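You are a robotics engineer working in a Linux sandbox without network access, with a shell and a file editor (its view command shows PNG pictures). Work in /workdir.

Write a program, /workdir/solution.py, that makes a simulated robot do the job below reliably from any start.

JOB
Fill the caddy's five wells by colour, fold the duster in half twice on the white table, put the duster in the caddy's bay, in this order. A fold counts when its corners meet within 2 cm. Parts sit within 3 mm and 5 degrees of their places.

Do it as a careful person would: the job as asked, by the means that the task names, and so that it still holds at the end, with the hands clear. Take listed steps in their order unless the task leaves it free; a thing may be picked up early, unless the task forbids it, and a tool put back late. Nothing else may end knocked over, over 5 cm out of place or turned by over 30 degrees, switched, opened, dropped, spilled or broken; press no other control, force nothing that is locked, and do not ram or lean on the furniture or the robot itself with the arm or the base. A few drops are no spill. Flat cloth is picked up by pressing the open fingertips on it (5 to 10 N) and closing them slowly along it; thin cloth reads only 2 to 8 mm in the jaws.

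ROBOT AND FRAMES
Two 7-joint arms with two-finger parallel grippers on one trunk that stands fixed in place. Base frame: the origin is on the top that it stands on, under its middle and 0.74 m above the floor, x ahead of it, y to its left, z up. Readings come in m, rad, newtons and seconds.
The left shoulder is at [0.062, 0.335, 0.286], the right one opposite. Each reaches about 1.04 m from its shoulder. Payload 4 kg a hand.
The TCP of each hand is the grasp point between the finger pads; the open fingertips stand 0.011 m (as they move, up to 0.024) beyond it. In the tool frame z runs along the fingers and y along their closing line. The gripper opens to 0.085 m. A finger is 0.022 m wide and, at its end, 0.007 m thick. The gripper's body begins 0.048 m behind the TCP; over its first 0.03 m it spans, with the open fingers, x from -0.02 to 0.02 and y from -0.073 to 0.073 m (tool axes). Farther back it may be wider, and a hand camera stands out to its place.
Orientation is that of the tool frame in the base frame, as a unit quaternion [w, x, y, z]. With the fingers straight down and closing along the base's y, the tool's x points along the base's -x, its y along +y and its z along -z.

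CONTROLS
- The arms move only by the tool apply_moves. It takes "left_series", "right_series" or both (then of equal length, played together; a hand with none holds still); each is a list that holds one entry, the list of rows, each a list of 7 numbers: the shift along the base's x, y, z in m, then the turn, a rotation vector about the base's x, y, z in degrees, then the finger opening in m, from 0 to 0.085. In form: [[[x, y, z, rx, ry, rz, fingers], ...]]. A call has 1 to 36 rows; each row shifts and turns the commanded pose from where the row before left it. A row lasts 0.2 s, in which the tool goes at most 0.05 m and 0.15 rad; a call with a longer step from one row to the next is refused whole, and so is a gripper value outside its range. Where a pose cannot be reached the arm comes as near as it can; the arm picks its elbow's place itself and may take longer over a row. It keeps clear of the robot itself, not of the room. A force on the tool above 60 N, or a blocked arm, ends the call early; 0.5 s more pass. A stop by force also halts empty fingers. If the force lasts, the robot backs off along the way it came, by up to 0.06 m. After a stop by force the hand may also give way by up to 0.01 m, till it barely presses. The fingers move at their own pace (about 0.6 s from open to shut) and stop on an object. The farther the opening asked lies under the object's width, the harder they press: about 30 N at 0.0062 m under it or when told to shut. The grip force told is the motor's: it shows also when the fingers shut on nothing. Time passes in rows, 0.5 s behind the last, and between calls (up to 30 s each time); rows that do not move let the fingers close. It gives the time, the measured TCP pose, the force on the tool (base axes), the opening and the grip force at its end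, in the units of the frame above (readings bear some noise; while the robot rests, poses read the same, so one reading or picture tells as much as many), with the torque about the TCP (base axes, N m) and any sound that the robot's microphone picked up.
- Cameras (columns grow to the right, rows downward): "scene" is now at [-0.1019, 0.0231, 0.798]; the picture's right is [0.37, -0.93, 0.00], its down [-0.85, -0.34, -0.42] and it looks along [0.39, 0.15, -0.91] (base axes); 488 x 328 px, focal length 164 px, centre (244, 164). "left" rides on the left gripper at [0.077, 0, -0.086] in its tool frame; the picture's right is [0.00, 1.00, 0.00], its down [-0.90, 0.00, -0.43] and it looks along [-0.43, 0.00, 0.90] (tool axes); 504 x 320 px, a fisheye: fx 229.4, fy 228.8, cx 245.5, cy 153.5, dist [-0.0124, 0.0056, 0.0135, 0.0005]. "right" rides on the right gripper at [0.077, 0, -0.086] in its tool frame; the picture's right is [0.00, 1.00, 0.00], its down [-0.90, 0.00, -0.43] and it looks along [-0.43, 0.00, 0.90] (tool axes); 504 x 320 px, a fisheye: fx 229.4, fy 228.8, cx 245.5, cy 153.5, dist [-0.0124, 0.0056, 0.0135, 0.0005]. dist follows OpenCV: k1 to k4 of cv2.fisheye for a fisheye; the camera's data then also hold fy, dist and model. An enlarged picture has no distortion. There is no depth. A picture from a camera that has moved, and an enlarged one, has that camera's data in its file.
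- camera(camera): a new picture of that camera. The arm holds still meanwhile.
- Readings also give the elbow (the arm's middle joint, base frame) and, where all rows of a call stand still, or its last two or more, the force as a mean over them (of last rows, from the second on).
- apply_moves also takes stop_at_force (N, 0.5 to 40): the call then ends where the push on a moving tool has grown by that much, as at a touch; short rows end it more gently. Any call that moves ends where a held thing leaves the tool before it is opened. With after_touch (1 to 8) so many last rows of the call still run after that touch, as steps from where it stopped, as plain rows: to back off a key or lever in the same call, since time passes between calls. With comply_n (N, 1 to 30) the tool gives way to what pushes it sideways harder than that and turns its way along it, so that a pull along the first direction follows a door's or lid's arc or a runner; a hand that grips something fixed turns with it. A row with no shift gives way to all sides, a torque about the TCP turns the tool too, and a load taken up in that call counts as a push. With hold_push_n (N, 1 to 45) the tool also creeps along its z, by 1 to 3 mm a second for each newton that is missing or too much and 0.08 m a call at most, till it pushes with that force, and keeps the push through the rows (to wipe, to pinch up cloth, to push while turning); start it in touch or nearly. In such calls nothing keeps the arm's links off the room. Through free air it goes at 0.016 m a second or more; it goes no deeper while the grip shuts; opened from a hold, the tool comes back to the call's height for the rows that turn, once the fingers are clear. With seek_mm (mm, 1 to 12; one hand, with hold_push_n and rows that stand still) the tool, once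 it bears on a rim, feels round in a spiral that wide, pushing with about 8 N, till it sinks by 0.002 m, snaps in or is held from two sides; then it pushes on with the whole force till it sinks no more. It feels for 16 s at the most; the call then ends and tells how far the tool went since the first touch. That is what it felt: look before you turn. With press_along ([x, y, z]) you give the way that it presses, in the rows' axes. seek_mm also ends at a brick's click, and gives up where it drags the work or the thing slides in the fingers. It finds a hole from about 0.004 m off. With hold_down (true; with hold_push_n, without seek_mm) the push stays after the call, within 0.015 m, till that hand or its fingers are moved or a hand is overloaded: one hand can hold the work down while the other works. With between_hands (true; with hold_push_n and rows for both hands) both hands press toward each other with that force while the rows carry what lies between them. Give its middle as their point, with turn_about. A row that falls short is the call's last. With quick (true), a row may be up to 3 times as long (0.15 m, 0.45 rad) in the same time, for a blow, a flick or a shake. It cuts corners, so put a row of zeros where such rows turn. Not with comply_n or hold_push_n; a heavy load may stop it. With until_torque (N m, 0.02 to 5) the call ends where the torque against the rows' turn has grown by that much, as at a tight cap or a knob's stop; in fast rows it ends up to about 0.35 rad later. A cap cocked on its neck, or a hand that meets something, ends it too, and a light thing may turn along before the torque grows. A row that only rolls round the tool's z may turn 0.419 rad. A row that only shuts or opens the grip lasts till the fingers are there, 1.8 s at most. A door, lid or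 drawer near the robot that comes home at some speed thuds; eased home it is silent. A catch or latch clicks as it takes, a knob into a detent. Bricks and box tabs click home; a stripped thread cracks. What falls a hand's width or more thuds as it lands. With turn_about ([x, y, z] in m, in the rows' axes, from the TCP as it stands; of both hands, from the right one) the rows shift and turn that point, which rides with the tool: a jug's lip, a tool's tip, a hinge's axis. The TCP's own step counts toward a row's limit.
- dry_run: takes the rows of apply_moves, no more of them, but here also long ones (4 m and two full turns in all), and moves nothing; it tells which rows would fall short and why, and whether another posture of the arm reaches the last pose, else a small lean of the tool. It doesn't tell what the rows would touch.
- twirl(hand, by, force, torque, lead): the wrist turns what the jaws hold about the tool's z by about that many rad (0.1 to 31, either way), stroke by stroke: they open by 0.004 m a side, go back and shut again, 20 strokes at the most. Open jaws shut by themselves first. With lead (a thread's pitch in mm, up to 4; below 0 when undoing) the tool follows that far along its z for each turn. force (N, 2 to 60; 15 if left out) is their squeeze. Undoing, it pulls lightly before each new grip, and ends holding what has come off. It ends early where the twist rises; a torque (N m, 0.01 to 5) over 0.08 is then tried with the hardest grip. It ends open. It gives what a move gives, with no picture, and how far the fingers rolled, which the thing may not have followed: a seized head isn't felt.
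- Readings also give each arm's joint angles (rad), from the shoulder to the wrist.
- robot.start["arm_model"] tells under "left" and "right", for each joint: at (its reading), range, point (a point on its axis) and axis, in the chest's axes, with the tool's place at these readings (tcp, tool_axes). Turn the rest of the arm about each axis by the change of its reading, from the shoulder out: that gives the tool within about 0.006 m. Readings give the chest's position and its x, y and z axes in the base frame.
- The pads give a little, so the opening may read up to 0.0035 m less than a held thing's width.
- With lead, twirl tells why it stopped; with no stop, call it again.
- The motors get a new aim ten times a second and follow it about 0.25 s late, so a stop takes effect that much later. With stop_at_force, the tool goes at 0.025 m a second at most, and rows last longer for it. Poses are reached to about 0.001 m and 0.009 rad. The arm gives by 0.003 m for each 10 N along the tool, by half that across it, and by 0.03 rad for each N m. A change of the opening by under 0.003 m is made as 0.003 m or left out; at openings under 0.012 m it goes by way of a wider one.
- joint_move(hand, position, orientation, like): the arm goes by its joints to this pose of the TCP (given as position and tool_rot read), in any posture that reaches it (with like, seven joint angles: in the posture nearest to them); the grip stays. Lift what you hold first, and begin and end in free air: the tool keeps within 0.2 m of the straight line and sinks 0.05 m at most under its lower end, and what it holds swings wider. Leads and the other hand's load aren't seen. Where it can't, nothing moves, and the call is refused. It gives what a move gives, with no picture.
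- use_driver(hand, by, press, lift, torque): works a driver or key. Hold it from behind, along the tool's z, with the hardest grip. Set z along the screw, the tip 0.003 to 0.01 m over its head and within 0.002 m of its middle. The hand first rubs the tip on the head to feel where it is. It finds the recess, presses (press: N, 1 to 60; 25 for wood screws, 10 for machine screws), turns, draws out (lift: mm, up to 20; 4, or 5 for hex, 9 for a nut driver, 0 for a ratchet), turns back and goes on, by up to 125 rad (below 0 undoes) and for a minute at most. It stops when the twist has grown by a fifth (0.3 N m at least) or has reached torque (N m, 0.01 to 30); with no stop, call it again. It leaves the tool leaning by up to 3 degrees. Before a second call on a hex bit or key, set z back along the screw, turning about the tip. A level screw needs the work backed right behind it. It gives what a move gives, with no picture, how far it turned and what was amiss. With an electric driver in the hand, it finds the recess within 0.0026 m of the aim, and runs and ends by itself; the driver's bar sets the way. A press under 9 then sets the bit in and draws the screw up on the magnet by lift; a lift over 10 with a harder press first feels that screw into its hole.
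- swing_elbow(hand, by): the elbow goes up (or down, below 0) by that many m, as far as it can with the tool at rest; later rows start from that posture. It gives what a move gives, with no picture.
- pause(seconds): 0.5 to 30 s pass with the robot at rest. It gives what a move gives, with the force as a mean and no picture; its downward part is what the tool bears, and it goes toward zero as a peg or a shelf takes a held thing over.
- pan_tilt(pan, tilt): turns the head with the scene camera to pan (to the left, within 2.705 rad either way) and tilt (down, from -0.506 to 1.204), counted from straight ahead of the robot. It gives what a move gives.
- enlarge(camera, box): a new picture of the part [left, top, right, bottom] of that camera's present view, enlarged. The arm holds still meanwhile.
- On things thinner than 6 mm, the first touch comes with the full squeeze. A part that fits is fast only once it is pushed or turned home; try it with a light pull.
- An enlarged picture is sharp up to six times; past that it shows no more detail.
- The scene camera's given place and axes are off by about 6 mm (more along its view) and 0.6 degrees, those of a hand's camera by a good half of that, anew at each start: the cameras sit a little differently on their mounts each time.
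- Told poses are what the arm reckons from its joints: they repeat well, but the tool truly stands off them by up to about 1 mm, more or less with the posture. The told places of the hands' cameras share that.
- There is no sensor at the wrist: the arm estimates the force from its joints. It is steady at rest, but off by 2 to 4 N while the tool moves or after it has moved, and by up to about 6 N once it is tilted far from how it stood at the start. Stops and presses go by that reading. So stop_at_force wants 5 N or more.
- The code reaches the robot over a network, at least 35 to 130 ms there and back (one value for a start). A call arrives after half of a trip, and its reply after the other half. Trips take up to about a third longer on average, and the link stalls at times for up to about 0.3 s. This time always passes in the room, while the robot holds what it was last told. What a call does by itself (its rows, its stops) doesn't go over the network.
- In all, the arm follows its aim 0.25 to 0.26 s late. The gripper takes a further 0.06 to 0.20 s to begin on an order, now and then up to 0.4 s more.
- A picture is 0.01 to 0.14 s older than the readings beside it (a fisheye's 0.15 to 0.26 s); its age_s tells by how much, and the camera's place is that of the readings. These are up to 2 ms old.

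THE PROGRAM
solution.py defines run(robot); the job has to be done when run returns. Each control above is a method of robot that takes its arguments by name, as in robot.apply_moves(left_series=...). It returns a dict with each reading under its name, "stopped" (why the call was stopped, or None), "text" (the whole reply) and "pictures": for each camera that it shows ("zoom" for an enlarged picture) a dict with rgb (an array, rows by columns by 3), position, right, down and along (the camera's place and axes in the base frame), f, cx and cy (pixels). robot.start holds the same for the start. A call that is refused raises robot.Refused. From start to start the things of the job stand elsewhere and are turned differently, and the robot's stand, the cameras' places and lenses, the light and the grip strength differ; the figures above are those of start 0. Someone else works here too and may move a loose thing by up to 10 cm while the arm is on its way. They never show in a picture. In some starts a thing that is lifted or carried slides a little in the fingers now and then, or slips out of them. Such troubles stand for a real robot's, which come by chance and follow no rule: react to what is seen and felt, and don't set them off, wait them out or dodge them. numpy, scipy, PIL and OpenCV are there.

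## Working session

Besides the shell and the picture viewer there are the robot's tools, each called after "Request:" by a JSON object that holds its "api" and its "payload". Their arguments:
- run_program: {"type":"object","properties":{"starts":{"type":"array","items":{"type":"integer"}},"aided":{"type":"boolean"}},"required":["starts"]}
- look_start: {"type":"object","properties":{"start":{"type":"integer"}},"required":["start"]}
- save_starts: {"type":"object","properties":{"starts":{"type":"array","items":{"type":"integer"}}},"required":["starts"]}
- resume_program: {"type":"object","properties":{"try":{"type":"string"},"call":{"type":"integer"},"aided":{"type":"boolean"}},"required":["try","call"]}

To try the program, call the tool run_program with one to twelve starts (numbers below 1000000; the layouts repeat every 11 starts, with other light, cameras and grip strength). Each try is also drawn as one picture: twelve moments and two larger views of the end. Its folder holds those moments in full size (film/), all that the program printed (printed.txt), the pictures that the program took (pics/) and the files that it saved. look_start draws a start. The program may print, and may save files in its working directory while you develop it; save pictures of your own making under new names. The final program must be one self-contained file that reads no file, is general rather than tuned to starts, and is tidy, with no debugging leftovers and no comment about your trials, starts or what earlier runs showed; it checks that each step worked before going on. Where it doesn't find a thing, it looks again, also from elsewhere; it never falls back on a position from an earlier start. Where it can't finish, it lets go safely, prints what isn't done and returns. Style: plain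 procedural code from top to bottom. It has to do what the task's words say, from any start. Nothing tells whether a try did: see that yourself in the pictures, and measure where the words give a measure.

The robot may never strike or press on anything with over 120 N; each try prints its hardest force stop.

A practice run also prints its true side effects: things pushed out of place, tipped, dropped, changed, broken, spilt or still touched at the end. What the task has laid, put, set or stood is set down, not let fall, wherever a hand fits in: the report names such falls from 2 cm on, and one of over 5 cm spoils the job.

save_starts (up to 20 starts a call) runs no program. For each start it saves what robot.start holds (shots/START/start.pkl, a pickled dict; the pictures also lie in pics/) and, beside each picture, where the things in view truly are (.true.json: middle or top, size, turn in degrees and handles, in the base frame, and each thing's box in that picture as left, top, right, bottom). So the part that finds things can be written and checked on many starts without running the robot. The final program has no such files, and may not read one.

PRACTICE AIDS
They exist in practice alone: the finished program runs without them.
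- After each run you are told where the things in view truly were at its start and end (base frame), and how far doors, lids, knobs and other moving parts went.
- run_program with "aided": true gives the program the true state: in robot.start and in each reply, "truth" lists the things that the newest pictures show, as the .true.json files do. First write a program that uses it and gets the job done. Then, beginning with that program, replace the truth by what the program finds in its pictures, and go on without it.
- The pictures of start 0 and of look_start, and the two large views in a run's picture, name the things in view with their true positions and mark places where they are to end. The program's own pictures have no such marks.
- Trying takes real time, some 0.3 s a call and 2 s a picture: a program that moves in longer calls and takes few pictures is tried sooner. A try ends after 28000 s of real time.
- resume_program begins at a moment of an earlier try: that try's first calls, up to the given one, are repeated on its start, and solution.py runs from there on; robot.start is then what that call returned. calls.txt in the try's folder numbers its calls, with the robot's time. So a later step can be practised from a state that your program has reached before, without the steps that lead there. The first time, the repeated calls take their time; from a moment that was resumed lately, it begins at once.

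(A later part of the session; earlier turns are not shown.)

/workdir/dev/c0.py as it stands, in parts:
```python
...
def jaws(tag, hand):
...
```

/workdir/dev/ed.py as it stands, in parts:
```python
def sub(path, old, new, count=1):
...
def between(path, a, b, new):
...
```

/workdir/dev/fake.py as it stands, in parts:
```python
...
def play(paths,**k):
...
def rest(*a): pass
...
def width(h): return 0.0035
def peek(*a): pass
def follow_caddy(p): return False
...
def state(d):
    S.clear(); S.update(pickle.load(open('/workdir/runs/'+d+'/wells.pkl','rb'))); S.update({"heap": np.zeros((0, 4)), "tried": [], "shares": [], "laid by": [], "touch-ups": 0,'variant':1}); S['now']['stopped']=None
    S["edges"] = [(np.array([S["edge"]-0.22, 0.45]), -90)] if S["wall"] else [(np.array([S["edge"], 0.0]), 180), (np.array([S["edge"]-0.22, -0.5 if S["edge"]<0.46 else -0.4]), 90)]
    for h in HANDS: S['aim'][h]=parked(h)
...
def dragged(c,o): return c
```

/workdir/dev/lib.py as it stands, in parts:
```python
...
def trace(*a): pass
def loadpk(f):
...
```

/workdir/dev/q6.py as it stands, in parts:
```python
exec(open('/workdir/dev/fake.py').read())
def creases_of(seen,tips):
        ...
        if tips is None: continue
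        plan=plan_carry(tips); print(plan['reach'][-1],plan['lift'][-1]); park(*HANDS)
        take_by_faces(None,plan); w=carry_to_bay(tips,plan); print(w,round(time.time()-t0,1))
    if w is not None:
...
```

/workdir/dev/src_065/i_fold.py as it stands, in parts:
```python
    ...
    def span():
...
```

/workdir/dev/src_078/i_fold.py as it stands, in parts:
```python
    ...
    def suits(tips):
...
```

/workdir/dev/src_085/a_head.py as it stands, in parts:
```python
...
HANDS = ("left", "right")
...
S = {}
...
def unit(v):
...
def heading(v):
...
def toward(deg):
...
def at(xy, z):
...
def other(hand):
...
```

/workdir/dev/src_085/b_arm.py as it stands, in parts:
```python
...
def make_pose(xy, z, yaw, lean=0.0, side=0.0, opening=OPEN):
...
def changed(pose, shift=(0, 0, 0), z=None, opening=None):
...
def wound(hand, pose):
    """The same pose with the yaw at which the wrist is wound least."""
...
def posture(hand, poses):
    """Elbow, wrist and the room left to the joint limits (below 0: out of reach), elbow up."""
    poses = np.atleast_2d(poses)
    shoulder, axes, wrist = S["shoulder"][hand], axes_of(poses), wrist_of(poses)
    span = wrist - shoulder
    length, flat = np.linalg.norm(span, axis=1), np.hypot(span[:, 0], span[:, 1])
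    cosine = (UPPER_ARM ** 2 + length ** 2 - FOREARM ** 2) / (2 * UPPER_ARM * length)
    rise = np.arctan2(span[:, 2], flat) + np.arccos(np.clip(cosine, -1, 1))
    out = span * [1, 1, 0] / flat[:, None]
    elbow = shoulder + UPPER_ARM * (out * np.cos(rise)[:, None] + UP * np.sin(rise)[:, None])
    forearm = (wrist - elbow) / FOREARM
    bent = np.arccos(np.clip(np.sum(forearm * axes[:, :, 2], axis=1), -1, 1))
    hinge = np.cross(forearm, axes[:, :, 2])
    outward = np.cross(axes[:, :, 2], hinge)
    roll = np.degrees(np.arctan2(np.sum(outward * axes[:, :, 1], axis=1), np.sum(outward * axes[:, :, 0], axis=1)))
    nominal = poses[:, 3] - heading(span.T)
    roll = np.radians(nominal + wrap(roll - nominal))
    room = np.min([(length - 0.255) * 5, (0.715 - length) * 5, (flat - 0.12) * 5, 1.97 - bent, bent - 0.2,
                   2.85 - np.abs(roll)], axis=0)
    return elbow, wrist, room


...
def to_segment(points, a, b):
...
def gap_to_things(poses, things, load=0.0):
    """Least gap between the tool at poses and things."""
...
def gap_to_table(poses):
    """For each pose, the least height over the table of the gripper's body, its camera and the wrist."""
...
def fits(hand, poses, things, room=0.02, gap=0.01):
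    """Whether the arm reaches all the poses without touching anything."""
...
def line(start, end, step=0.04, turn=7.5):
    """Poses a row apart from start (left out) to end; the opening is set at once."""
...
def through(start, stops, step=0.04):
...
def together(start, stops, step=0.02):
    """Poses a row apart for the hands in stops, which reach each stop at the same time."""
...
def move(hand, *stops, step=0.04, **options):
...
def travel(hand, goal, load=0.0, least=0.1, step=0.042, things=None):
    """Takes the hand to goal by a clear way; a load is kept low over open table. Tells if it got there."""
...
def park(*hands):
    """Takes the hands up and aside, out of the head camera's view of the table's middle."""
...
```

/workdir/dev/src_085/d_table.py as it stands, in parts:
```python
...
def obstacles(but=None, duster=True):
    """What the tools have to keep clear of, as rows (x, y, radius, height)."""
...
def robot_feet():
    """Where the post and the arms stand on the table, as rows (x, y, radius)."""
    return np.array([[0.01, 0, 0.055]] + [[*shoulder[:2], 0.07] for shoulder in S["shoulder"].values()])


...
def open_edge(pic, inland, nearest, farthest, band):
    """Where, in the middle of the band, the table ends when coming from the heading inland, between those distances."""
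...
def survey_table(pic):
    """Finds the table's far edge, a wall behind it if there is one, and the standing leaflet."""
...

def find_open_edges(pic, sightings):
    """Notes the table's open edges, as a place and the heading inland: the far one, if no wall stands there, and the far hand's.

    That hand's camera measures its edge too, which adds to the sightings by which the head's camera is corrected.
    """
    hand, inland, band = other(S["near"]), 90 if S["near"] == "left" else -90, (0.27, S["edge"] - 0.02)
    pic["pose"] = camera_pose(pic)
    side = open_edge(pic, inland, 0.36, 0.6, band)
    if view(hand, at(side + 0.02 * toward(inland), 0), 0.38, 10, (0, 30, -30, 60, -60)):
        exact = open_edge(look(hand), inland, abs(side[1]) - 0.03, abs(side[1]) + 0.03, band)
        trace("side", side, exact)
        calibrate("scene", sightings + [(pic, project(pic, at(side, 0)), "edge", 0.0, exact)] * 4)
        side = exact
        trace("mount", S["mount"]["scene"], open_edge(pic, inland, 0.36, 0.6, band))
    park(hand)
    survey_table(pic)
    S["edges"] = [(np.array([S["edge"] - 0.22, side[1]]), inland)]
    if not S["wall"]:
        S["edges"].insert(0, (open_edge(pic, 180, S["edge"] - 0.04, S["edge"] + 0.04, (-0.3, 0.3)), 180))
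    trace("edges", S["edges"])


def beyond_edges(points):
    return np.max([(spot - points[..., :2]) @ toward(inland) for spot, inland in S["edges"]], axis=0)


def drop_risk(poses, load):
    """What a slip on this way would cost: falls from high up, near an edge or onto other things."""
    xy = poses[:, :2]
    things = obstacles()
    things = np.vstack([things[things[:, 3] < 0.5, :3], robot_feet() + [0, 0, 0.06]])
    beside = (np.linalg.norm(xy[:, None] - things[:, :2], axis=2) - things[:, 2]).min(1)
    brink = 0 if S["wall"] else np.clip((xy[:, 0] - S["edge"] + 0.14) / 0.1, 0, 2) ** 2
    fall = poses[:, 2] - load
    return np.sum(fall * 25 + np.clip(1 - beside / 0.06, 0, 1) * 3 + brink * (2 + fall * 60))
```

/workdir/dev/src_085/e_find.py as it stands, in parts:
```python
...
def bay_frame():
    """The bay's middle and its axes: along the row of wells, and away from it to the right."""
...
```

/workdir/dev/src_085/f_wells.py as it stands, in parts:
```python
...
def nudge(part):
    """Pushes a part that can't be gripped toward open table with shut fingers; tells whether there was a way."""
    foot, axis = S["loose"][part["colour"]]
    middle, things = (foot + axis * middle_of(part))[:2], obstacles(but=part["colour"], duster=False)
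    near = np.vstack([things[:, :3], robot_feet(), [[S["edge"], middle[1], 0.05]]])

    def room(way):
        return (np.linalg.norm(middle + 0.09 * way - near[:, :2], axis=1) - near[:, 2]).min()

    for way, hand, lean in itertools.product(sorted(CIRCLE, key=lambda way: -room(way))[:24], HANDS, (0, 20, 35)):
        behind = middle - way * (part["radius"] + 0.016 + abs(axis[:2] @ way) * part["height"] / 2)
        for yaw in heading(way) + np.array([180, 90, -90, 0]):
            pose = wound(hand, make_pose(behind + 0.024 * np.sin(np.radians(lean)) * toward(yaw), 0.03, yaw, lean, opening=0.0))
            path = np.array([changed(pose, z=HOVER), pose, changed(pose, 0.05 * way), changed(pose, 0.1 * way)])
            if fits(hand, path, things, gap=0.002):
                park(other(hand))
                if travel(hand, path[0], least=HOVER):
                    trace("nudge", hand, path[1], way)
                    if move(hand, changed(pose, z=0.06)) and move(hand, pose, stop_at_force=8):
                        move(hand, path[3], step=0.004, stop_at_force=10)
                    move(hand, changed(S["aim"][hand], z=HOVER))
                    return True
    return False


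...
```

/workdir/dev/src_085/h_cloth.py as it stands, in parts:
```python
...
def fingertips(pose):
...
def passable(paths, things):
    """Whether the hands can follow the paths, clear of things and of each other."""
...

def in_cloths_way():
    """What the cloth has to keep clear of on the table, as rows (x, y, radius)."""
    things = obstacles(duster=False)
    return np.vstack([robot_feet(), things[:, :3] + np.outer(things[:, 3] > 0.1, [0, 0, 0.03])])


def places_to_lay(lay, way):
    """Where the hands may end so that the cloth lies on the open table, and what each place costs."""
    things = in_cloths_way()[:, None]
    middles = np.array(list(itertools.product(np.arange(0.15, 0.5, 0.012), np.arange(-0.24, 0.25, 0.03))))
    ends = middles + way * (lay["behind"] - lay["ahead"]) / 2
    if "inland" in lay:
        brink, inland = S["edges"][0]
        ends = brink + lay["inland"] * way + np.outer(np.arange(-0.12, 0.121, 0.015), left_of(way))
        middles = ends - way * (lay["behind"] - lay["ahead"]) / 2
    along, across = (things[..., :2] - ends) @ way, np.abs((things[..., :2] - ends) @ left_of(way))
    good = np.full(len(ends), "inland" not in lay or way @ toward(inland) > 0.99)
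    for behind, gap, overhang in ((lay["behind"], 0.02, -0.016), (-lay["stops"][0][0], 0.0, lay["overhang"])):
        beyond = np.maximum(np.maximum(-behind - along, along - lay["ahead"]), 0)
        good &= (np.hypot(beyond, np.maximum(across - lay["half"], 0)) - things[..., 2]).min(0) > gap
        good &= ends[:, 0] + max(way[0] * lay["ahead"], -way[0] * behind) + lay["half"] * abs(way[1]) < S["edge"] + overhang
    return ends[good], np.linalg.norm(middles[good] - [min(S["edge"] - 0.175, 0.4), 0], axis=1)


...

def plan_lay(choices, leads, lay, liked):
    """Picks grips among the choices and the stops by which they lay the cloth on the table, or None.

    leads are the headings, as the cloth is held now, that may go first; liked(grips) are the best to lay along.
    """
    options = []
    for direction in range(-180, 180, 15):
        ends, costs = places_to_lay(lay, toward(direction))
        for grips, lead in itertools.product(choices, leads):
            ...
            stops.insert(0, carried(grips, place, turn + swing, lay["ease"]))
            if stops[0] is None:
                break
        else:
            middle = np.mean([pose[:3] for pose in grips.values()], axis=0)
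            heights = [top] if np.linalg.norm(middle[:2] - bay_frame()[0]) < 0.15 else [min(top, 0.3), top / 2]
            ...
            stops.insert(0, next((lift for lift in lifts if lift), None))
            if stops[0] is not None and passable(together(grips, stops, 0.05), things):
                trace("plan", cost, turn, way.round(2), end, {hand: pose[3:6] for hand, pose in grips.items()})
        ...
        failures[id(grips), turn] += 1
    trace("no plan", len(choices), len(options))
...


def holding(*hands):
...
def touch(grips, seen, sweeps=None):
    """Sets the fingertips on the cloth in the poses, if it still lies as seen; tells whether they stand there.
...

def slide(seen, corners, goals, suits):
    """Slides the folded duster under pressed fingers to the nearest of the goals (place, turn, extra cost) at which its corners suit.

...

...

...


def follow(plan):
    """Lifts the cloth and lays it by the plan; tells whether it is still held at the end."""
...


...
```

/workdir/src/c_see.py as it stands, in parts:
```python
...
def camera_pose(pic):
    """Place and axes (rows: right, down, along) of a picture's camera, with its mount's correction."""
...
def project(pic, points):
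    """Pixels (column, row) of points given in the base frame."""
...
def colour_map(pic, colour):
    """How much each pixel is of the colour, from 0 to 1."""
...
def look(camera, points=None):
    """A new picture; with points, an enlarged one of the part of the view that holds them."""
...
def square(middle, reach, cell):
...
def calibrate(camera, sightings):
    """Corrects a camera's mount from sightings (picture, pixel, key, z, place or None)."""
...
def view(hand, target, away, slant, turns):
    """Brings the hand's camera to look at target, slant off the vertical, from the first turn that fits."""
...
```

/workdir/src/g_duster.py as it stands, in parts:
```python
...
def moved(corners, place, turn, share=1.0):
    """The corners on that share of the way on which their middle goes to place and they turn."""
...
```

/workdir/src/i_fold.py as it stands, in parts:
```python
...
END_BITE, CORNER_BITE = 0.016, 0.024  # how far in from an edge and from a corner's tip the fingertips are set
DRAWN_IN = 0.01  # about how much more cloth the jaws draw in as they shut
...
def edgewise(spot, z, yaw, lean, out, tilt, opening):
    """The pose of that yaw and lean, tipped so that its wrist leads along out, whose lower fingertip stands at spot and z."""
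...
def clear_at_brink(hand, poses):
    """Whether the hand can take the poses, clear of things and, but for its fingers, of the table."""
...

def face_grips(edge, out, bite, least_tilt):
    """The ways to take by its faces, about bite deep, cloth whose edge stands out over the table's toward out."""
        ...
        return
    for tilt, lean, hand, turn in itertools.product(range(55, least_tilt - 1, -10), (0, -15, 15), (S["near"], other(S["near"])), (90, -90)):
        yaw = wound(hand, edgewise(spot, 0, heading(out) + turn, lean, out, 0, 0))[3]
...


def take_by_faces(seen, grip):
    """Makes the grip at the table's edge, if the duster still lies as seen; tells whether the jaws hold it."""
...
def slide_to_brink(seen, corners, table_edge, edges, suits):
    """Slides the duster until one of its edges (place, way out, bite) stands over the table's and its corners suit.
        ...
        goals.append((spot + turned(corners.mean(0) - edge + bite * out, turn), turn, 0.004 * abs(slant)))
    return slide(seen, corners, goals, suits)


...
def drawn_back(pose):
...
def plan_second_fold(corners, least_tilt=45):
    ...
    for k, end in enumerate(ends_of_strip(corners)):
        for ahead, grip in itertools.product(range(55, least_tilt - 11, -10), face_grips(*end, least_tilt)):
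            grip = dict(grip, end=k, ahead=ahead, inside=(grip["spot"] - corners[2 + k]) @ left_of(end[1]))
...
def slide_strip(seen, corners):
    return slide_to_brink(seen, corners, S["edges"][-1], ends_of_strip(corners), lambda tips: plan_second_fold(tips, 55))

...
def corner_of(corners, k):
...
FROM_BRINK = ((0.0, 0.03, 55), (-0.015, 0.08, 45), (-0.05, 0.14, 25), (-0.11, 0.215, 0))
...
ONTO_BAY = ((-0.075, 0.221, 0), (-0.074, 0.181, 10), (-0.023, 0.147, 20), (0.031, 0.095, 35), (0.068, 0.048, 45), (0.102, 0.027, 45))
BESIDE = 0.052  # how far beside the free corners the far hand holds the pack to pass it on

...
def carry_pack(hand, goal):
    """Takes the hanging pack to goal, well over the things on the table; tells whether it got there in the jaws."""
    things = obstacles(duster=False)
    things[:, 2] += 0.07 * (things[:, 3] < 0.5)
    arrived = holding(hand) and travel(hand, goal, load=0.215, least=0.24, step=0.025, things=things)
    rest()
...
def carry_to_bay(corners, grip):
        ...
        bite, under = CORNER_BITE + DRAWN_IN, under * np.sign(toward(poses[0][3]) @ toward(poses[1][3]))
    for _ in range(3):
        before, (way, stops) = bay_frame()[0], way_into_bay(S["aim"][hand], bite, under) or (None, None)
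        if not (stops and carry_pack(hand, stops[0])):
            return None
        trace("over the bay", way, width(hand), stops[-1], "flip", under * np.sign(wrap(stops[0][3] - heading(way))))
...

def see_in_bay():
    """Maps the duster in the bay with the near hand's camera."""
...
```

View /workdir/pics/m.png

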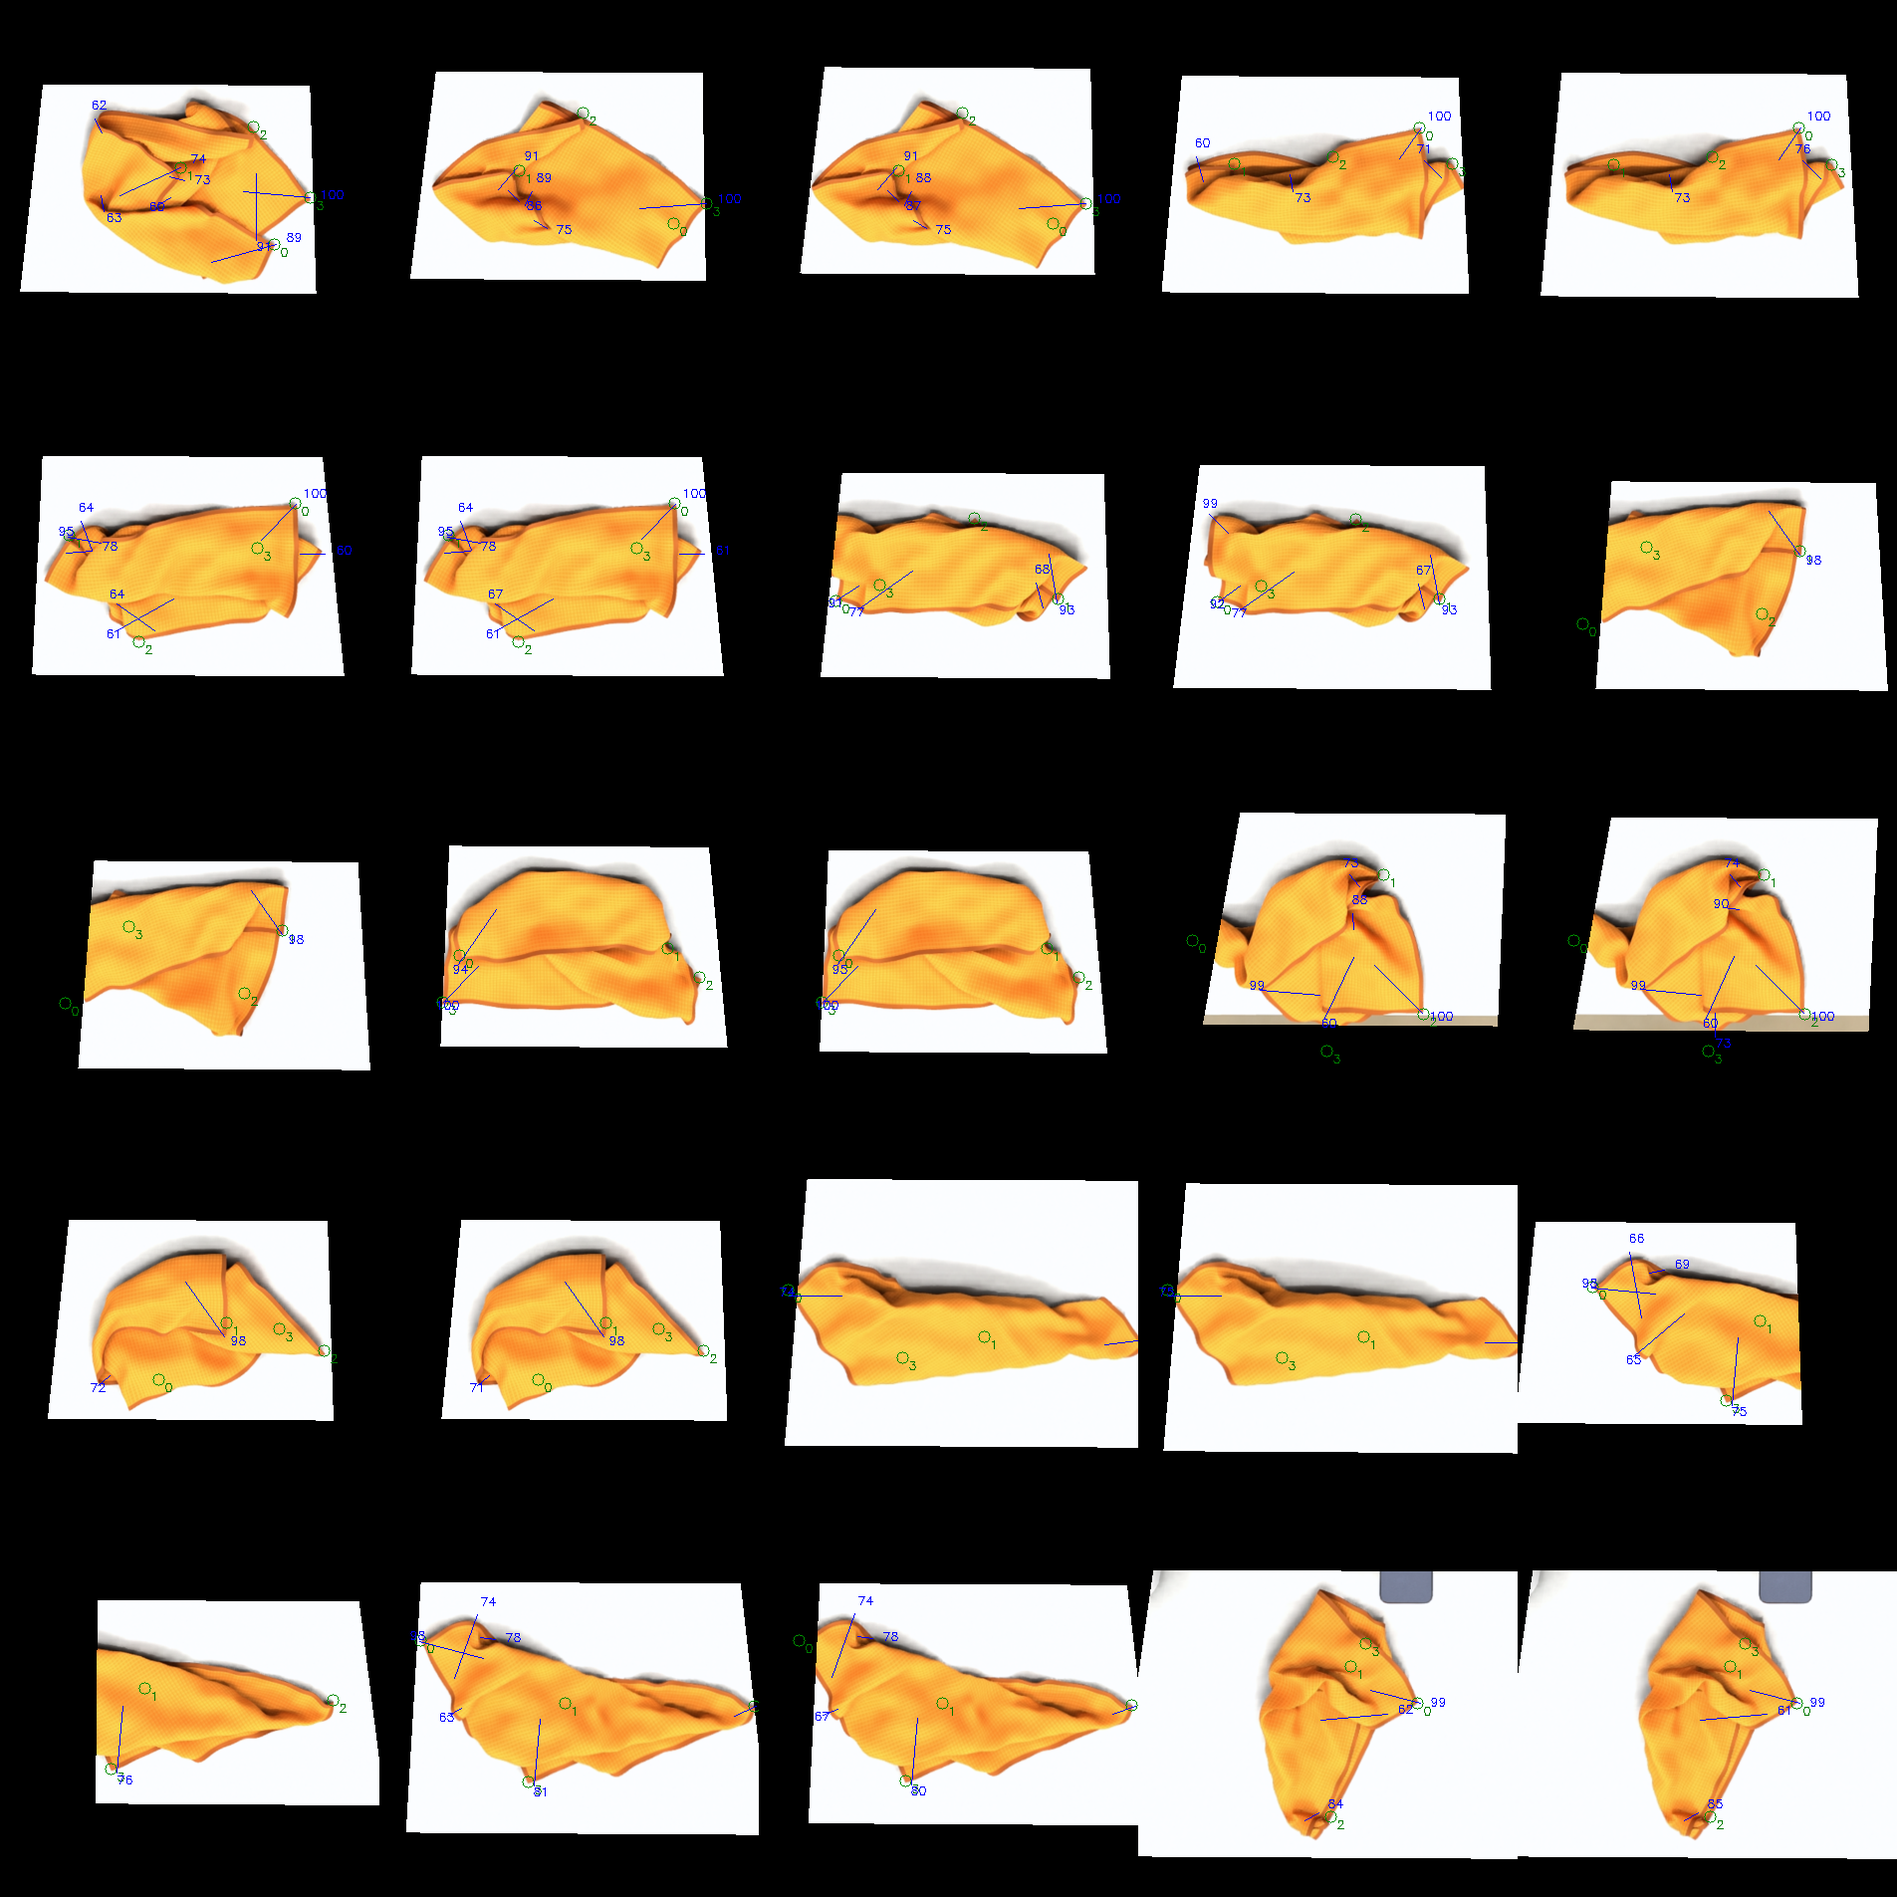

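```bash
cd /workdir && cat > dev/l5.py <<'E'
exec(open('/workdir/dev/lib.py').read())
for d in ('085_start73','084_start55','085_start75'):
    r=[]
    for f in sorted(glob.glob('runs/'+d+'/s*.pk'))[::2]:
        p,t=loadpk(f); h,s,v=np.moveaxis(p['hsv'],2,0)
        m=(h>14)&(h<58)&(s>0.6)&(v>0.3)
        if m.sum()>2000: r.append((colour_map(p,'orange')[m]>0.5).mean())
    print(d,np.round(np.percentile(r,[0,10,50]),3))
E
python3 dev/l5.py; cat > /tmp/e2.py <<'E'
exec(open('/workdir/dev/ed.py').read())
C,D='c_see.py','d_table.py'
between(D,'def find_open_edges','def beyond_edges','''def find_open_edges(pic, sightings):
    """Notes the table's open edges, each as a place and the heading inland: one to hang cloth over, the near hand's and the far hand's.

    The far hand's camera measures its edge too, which adds to the sightings by which the head's camera is corrected.
    """
    hand, inland, band = other(S["near"]), 90 if S["near"] == "left" else -90, (0.27, S["edge"] - 0.02)
    pic["pose"] = camera_pose(pic)
    side = open_edge(pic, inland, 0.36, 0.6, band)
    if view(hand, at(side + 0.02 * toward(inland), 0), 0.38, 10, (0, 30, -30, 60, -60)):
        exact = open_edge(look(hand), inland, abs(side[1]) - 0.03, abs(side[1]) + 0.03, band)
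        trace("side", side, exact)
        calibrate("scene", sightings + [(pic, project(pic, at(side, 0)), "edge", 0.0, exact)] * 4)
        side = exact
        trace("mount", S["mount"]["scene"], open_edge(pic, inland, 0.36, 0.6, band))
    park(hand)
    survey_table(pic)
    side = (np.array([S["edge"] - 0.22, side[1]]), inland)
    if S["wall"]:
        S["edges"] = [side, (open_edge(pic, 0, 0.04, 0.25, np.sign(inland) * np.array([0.1, 0.26])), 0), side]
    else:
        S["edges"] = [(open_edge(pic, 180, S["edge"] - 0.04, S["edge"] + 0.04, (-0.3, 0.3)), 180)] * 2 + [side]
    trace("edges", S["edges"])


''')
sub(D,'''    return np.array([[0.01, 0, 0.055]] + [[*shoulder[:2], 0.07] for shoulder in S["shoulder"].values()])''',
'''    return np.array([[0.01, 0, 0.05]] + [[*shoulder[:2], 0.05] for shoulder in S["shoulder"].values()])''')
sub(D,'robot_feet() + [0, 0, 0.06]','robot_feet() + [0, 0, 0.075]')
sub(F,'robot_feet(), [[S["edge"]','robot_feet() + [0, 0, 0.015], [[S["edge"]')
between(H,'def in_cloths_way','def places_to_lay','')
sub(H,'''    things = in_cloths_way()[:, None]
''','''    things = obstacles(duster=False)
    things = np.vstack([robot_feet() + [0, 0, 0.012], things[:, :3] + np.outer(things[:, 3] > 0.1, [0, 0, 0.03])])[:, None]
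''')
sub(H,'''            if stops[0] is not None and passable(together(grips, stops, 0.05), things):''',
'''            if stops[0] is not None and room_to_let_go(stops[-1]) and passable(together(grips, stops, 0.05), things):''')
sub(H,'''def plan_lay(''','''def room_to_let_go(poses):
    """Whether the hands can open and draw aside in the poses without coming near the leaflet."""
    return gap_to_things(np.array([changed(pose, opening=0.07) for pose in poses.values()]), S["tall"][S["tall"][:, 3] < 0.5]) > 0.045


def plan_lay(''')
between(H,'def slide(seen','def follow(plan)','''def room_round(corners):
    """The gap between the folded duster and what stands on the table."""
    things = np.vstack([robot_feet(), obstacles(duster=False)[:, :3] + [0, 0, 0.005]])
    return min((to_segment(things[:, :2], a, b) - things[:, 2]).min() for a, b in zip(corners, np.roll(corners, 1, axis=0)))


def way_to_slide(corners, place, turn):
    """The hand, and its first and last pose, that can slide the folded duster straight to place and turn it; or None."""
    middle, things = corners.mean(0), obstacles(duster=False)
    if any(room_round(moved(corners, place, turn, share)) < min(0.004, room_round(corners)) for share in np.arange(1, 0, -0.06)):
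        return None
    hands = sorted(HANDS, key=lambda hand: abs(np.linalg.norm(S["shoulder"][hand][:2] - (place + middle) / 2) - 0.42))
    for lean, off, hand in itertools.product((0, 20, -20, 30, -30), (0, 45, -45, 90, -90), hands):
        yaw = heading((place + middle) / 2 - S["shoulder"][hand][:2]) + off
        start, end = (make_pose(spot, 0.02, yaw + share * turn, lean, opening=0.07) for spot, share in ((middle, -0.5), (place, 0.5)))
        start, end = changed(start, middle - fingertips(start)), changed(end, place - fingertips(end))
        if fits(hand, np.vstack([start, line(start, end)]), things, 0.05, 0.02):
            return hand, start, end
    return None


def plan_slide(corners, goals, suits):
    """The next slide, with its place, toward the best of the goals (place, turn, extra cost) at which the corners suit; or None.

    Where the straight way is barred, it leads to a place from which the way is open.
    """
    def cost(goal):
        return np.linalg.norm(goal[0] - middle) + 0.001 * abs(goal[1]) + goal[2] - 5 * min(room_round(moved(corners, *goal[:2])), 0.03)

    middle = corners.mean(0)
    good = (goal for goal in sorted(goals, key=cost) if room_round(moved(corners, *goal[:2])) > 0.004 and suits(moved(corners, *goal[:2])))
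    good, again = itertools.tee(itertools.islice(good, 12))
    for place, turn, _ in good:
        way = way_to_slide(corners, place, turn)
        if way:
            return *way, place
    for place, turn, _ in itertools.islice(again, 2):
        stages = [(stage, turn, 2 * np.linalg.norm(stage - place) ** 2) for stage in square((0.21, 0), 0.18, 0.02).reshape(-1, 2)]
        for stage, _, _ in sorted(stages, key=lambda stage: cost(stage) + np.linalg.norm(stage[0] - place)):
            way = way_to_slide(moved(corners, stage, turn), place, 0) and way_to_slide(corners, stage, turn)
            if way:
                return *way, stage
    return None


def slide(seen, corners, hand, start, end, place):
    """Slides the folded duster under pressed fingers; gives where its corners then ought to be."""
    trace("slide", hand, start, end, place)
    if not touch({hand: start}, seen):
        return corners
    start = S["aim"][hand]
    play({hand: np.vstack([start, line(start, changed(end, z=start[2]), 0.012, 5.5)])}, hold_push_n=5, press_along=[0, 0, -1])
    move(hand, changed(S["aim"][hand], z=0.09))
    return moved(corners, place, S["aim"][hand][3] - start[3])


''')
sub(I,'''    return slide(seen, corners, goals, suits)
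''','''    way = plan_slide(corners, goals, suits)
    return slide(seen, corners, *way) if way else None
''')
sub(I,'S["edges"][-1], ends_of_strip','S["edges"][2], ends_of_strip')
between(I,'BESIDE = 0.052','def see_in_bay','''

def hold_on_pack(corners):
    """Where the pack is held: the place of its free corners, the way out and the bite."""
    return corners[2], -corner_of(corners, 2)["inward"], CORNER_BITE


def way_into_bay(pose, bite):
    """The way and the stops by which the near hand, from which the pack hangs in pose, lays it in the bay; None if there is none."""
    hand, (middle, (along, away)) = S["near"], bay_frame()
    options = []
    for way, turn, most in itertools.product((unit(away + along), unit(away - along), unit(along - away), unit(-along - away)), (90, -90), (45, 35)):
        yaw = wound(hand, edgewise(middle, 0.1, heading(way) + turn, pose[4], way, 0, 0))[3]
        stops = [edgewise(middle + (ahead - bite) * way, z, yaw, pose[4], way, min(tilt, most), 0.0) for ahead, z, tilt in ONTO_BAY]
        poses = through(stops[0], stops[1:] + [drawn_back(stops[-1])])
        if fits(hand, np.vstack([stops[0], poses]), obstacles(duster=False), 0.04, 0.005) and gap_to_table(poses).min() > 0.01:
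            options.append((abs(yaw - pose[3]) + 300 * (way @ away < 0) - 10 * most, way, stops))
    return min(options, key=lambda option: option[0])[1:] if options else None


def plan_carry(corners, least_tilt=35):
    """The near hand's grip at the table's edge by which the pack can be taken to the bay, with the stops that lift it; or None."""
    for grip in face_grips(*hold_on_pack(corners), least_tilt, [S["near"]]):
        out = grip["out"]
        lift = [edgewise(grip["spot"] + off * out, z, grip["yaw"], grip["lean"], out, min(grip["tilt"], tilt), 0.0) for off, z, tilt in FROM_BRINK]
        if clear_at_brink(S["near"], through(grip["shut"][-1], lift)) and way_into_bay(lift[-1], CORNER_BITE + DRAWN_IN):
            return dict(grip, lift=lift)
    return None


def slide_pack(seen, corners):
    return slide_to_brink(seen, corners, S["edges"][1], [hold_on_pack(corners)], lambda tips: plan_carry(tips, 45))


def carry_pack(hand, goal):
    """Takes the hanging pack to goal, well over the things on the table; tells whether it got there in the jaws."""
    things = obstacles(duster=False)
    things[:, 2] += 0.07 * (things[:, 3] < 0.5)
    arrived = holding(hand) and travel(hand, goal, load=0.215, least=0.24, step=0.025, things=things)
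    rest()
    return arrived and holding(hand)


def carry_to_bay(corners, grip):
    """Lifts the pack by its free corners and lays it in the bay; gives the way that they face, or None."""
    hand, out = S["near"], grip["out"]
    trace("fold", 3, grip["tilt"], grip["lean"])
    bite = (dragged(corners + DRAWN_IN * out, out)[2] - grip["spot"]) @ out
    trace("bite", bite)
    if not move(hand, *grip["lift"], step=0.015):
        return None
    for _ in range(3):
        before, (way, stops) = bay_frame()[0], way_into_bay(S["aim"][hand], bite) or (None, None)
        if not (stops and carry_pack(hand, stops[0])):
            return None
        trace("over the bay", way, width(hand), stops[-1])
        if not follow_caddy(look(hand)) or np.linalg.norm(bay_frame()[0] - before) < 0.005:
            break
    if not (move(hand, *stops[1:], step=0.015) and holding(hand)):
        return None
    peek("laid", hand)
    opened = changed(stops[-1], opening=0.022)
    off = drawn_back(opened)
    move(hand, opened, opened, opened, off, changed(off, z=0.13), step=0.015)
    return way


''')
sub(I,'def face_grips(edge, out, bite, least_tilt):','def face_grips(edge, out, bite, least_tilt, hands):')
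sub(I,'(0, -15, 15), (S["near"], other(S["near"])), (90, -90)):','(0, -15, 15), hands, (90, -90)):')
sub(I,'face_grips(*end, least_tilt))','face_grips(*end, least_tilt, (S["near"], other(S["near"]))))')
sub(B,'''                   2.85 - np.abs(roll)], axis=0)''','''                   2.85 - np.abs(roll), 2.98 - np.abs(np.radians(heading(span.T)))], axis=0)''')
sub('/workdir/dev/fake.py','''S["edges"] = [(np.array([S["edge"]-0.22, 0.45]), -90)] if S["wall"] else [(np.array([S["edge"], 0.0]), 180), (''','''S["edges"] = [(np.array([S["edge"]-0.22, 0.45]), -90),(np.array([-0.09,-0.18]),0),(np.array([S["edge"]-0.22, 0.45]), -90)] if S["wall"] else [(np.array([S["edge"], 0.0]), 180)]*2+[(''')
sub('/workdir/dev/q6.py','''        plan=plan_carry(tips); print''','''        for _ in range(3):
            park(*HANDS)
            if not plan_carry(tips): tips=slide_pack(None,tips); print(' again',tips.round(3).tolist(),round(room_round(tips),3),round(time.time()-t0,1))
        plan=plan_carry(tips); print''')
sub('/workdir/dev/q6.py','take_by_faces(None,plan); w=carry','print("take",take_by_faces(None,plan)); w=carry')
E
python3 /tmp/e2.py; python3 dev/q6.py 083_start52 083_start46 2>&1 | cut -c1-250 | grep -v "^{"
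```

```text
085_start73 [0.999 1.    1.   ]
084_start55 [0.955 1.    1.   ]
085_start75 [0.955 1.    1.   ]
083_start52 0.6075000000000004 True [ 0.078 -0.573]
    iron [array([0.233, 0.115])] 0.03
    iron [array([0.233, 0.115])] 0.036
 iron [0.233 0.115] True
    iron [array([0.542, 0.115])] 0.03
    iron [array([0.542, 0.115])] 0.036
 iron [0.542 0.115] True
    iron [array([0.542, 0.424])] 0.03
    iron [array([0.542, 0.424])] 0.036
 iron [0.542 0.424] True
    iron [array([0.233, 0.424])] 0.03
    iron [array([0.233, 0.424])] 0.036
 iron [0.233 0.424] True
    plan 0.5690058464734096 -90.0 [ 0. -1.] [0.358 0.265] {'right': array([90.,  0.,  0.]), 'left': array([90.,  0.,  0.])}
    no plan 0 0
 fold1 12 0.4
    slide left [  0.43    0.125   0.02  -16.377   0.      0.      0.07 ] [  0.43    0.317   0.02  -16.377   0.      0.      0.07 ] [0.43  0.317]
 slide True 0.3
 fold2 left [[0.417, 0.476, 0.035, -0.0, 0.0, -55.0, 0.0], [0.417, 0.317, 0.165, -0.0, 0.0, 0.0, 0.0], [0.417, 0.159, 0.035, -0.0, 0.0, 55.0, 0.0]] 0.1
    taken 0.0035
    fold 2
    second left [0.418 0.456] [0. 1.] 55 0 55
closed 0 [0.353 0.163]
    gap 0.02 left 180 [0.353 0.163] [0.707 0.707]
    iron [array([0.353, 0.163])] 0.034
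    gap 0.02 left 180 [0.353 0.163] [0.707 0.707]
    slide left [  0.43   0.24   0.02 -31.96   0.     0.     0.07] [  0.09  -0.14   0.02 -76.96   0.     0.     0.07] [ 0.09 -0.14]
 slide True 1.2
    slide left [ 0.098 -0.14   0.02  -2.381 20.     0.     0.07 ] [-0.003 -0.18   0.02  -2.381 20.     0.     0.07 ] [-0.011 -0.18 ]
 again [[0.098, -0.18], [-0.011, -0.071], [-0.12, -0.18], [-0.011, -0.289]] 0.024 0.2
[ -0.081  -0.18    0.043  90.      0.    -55.      0.085] [ 0.014 -0.18   0.239 90.     0.     0.     0.   ]
take False
    fold 3 55 0
    bite 0.03399999999995192
    over the bay [-0.709 -0.705] 0.0035 [  0.018  -0.633   0.044 -45.179   0.     45.      0.   ]
[-0.709 -0.705] 1.3
    slide left [ 0.43  0.24  0.02 13.04  0.    0.    0.07] [   0.09   -0.14    0.02 -121.96    0.      0.      0.07] [ 0.09 -0.14]
 slide True 2.4
    slide left [ 0.098 -0.14   0.02  -2.381 20.     0.     0.07 ] [-0.003 -0.18   0.02  -2.381 20.     0.     0.07 ] [-0.011 -0.18 ]
 again [[0.098, -0.18], [-0.011, -0.071], [-0.12, -0.18], [-0.011, -0.289]] 0.024 0.2
[ -0.081  -0.18    0.043  90.     -0.    -55.      0.085] [ 0.014 -0.18   0.239 90.     0.     0.     0.   ]
take False
    fold 3 55 0
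    bite 0.033999999999951895
    over the bay [-0.709 -0.705] 0.0035 [  0.018  -0.633   0.044 -45.179   0.     45.      0.   ]
[-0.709 -0.705] 1.4
    gap 0.02 right 180 [ 0.001 -0.65 ] [0.709 0.705]
    iron [array([ 0.001, -0.65 ])] 0.046
    gap 0.02 right 180 [ 0.001 -0.65 ] [0.709 0.705]
083_start46 0.6000000000000004 True [ 0.076 -0.579]
    iron [array([0.226, 0.115])] 0.03
    iron [array([0.226, 0.115])] 0.036
 iron [0.226 0.115] True
    iron [array([0.535, 0.115])] 0.03
    iron [array([0.535, 0.115])] 0.036
 iron [0.535 0.115] True
    iron [array([0.535, 0.424])] 0.03
    iron [array([0.535, 0.424])] 0.036
 iron [0.535 0.424] True
    iron [array([0.226, 0.424])] 0.03
    iron [array([0.226, 0.424])] 0.036
 iron [0.226 0.424] True
    plan 0.5699684923809107 -90.0 [ 0. -1.] [0.35  0.265] {'right': array([90.,  0.,  0.]), 'left': array([90.,  0.,  0.])}
    no plan 0 0
 fold1 12 0.3
    slide left [  0.423   0.125   0.02  -16.678   0.      0.      0.07 ] [  0.422   0.317   0.02  -16.678   0.      0.      0.07 ] [0.422 0.317]
 slide True 0.3
 fold2 left [[0.404, 0.475, 0.034, 12.38, -8.537, -55.928, 0.0], [0.404, 0.317, 0.164, -0.0, -15.0, 0.0, 0.0], [0.404, 0.16, 0.034, -12.38, -8.537, 55.928, 0.0]] 0.1
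    taken 0.0035
    fold 2
    second left [0.41  0.456] [0. 1.] 55 -15 55
closed 0 [0.345 0.163]
    gap 0.02 left 180 [0.345 0.163] [0.707 0.707]
    iron [array([0.345, 0.163])] 0.034
    gap 0.02 left 180 [0.345 0.163] [0.707 0.707]
    slide left [  0.422   0.24    0.02  -32.448   0.      0.      0.07 ] [  0.09   -0.14    0.02  -77.448   0.      0.      0.07 ] [ 0.09 -0.14]
 slide True 1.1
    slide left [ 0.098 -0.14   0.02  -2.37  20.     0.     0.07 ] [-0.003 -0.18   0.02  -2.37  20.     0.     0.07 ] [-0.011 -0.18 ]
 again [[0.098, -0.18], [-0.011, -0.071], [-0.12, -0.18], [-0.011, -0.289]] 0.024 0.2
[ -0.081  -0.18    0.043  90.      0.    -55.      0.085] [ 0.014 -0.18   0.239 90.     0.     0.     0.   ]
take False
    fold 3 55 0
    bite 0.03399999999995192
    over the bay [-0.71  -0.704] 0.0035 [  0.016  -0.638   0.044 -45.222   0.     45.      0.   ]
[-0.71  -0.704] 1.4
    slide left [ 0.422  0.24   0.02  12.552  0.     0.     0.07 ] [   0.09    -0.14     0.02  -122.448    0.       0.       0.07 ] [ 0.09 -0.14]
 slide True 2.5
    slide left [ 0.098 -0.14   0.02  -2.37  20.     0.     0.07 ] [-0.003 -0.18   0.02  -2.37  20.     0.     0.07 ] [-0.011 -0.18 ]
 again [[0.098, -0.18], [-0.011, -0.071], [-0.12, -0.18], [-0.011, -0.289]] 0.024 0.2
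[ -0.081  -0.18    0.043  90.     -0.    -55.      0.085] [ 0.014 -0.18   0.239 90.     0.     0.     0.   ]
take False
    fold 3 55 0
    bite 0.033999999999951895
    over the bay [-0.71  -0.704] 0.0035 [  0.016  -0.638   0.044 -45.222   0.     45.      0.   ]
[-0.71  -0.704] 1.4
    gap 0.02 right 180 [-0.001 -0.656] [0.71  0.704]
    iron [array([-0.001, -0.656])] 0.046
    gap 0.02 right 180 [-0.001 -0.656] [0.71  0.704]
```

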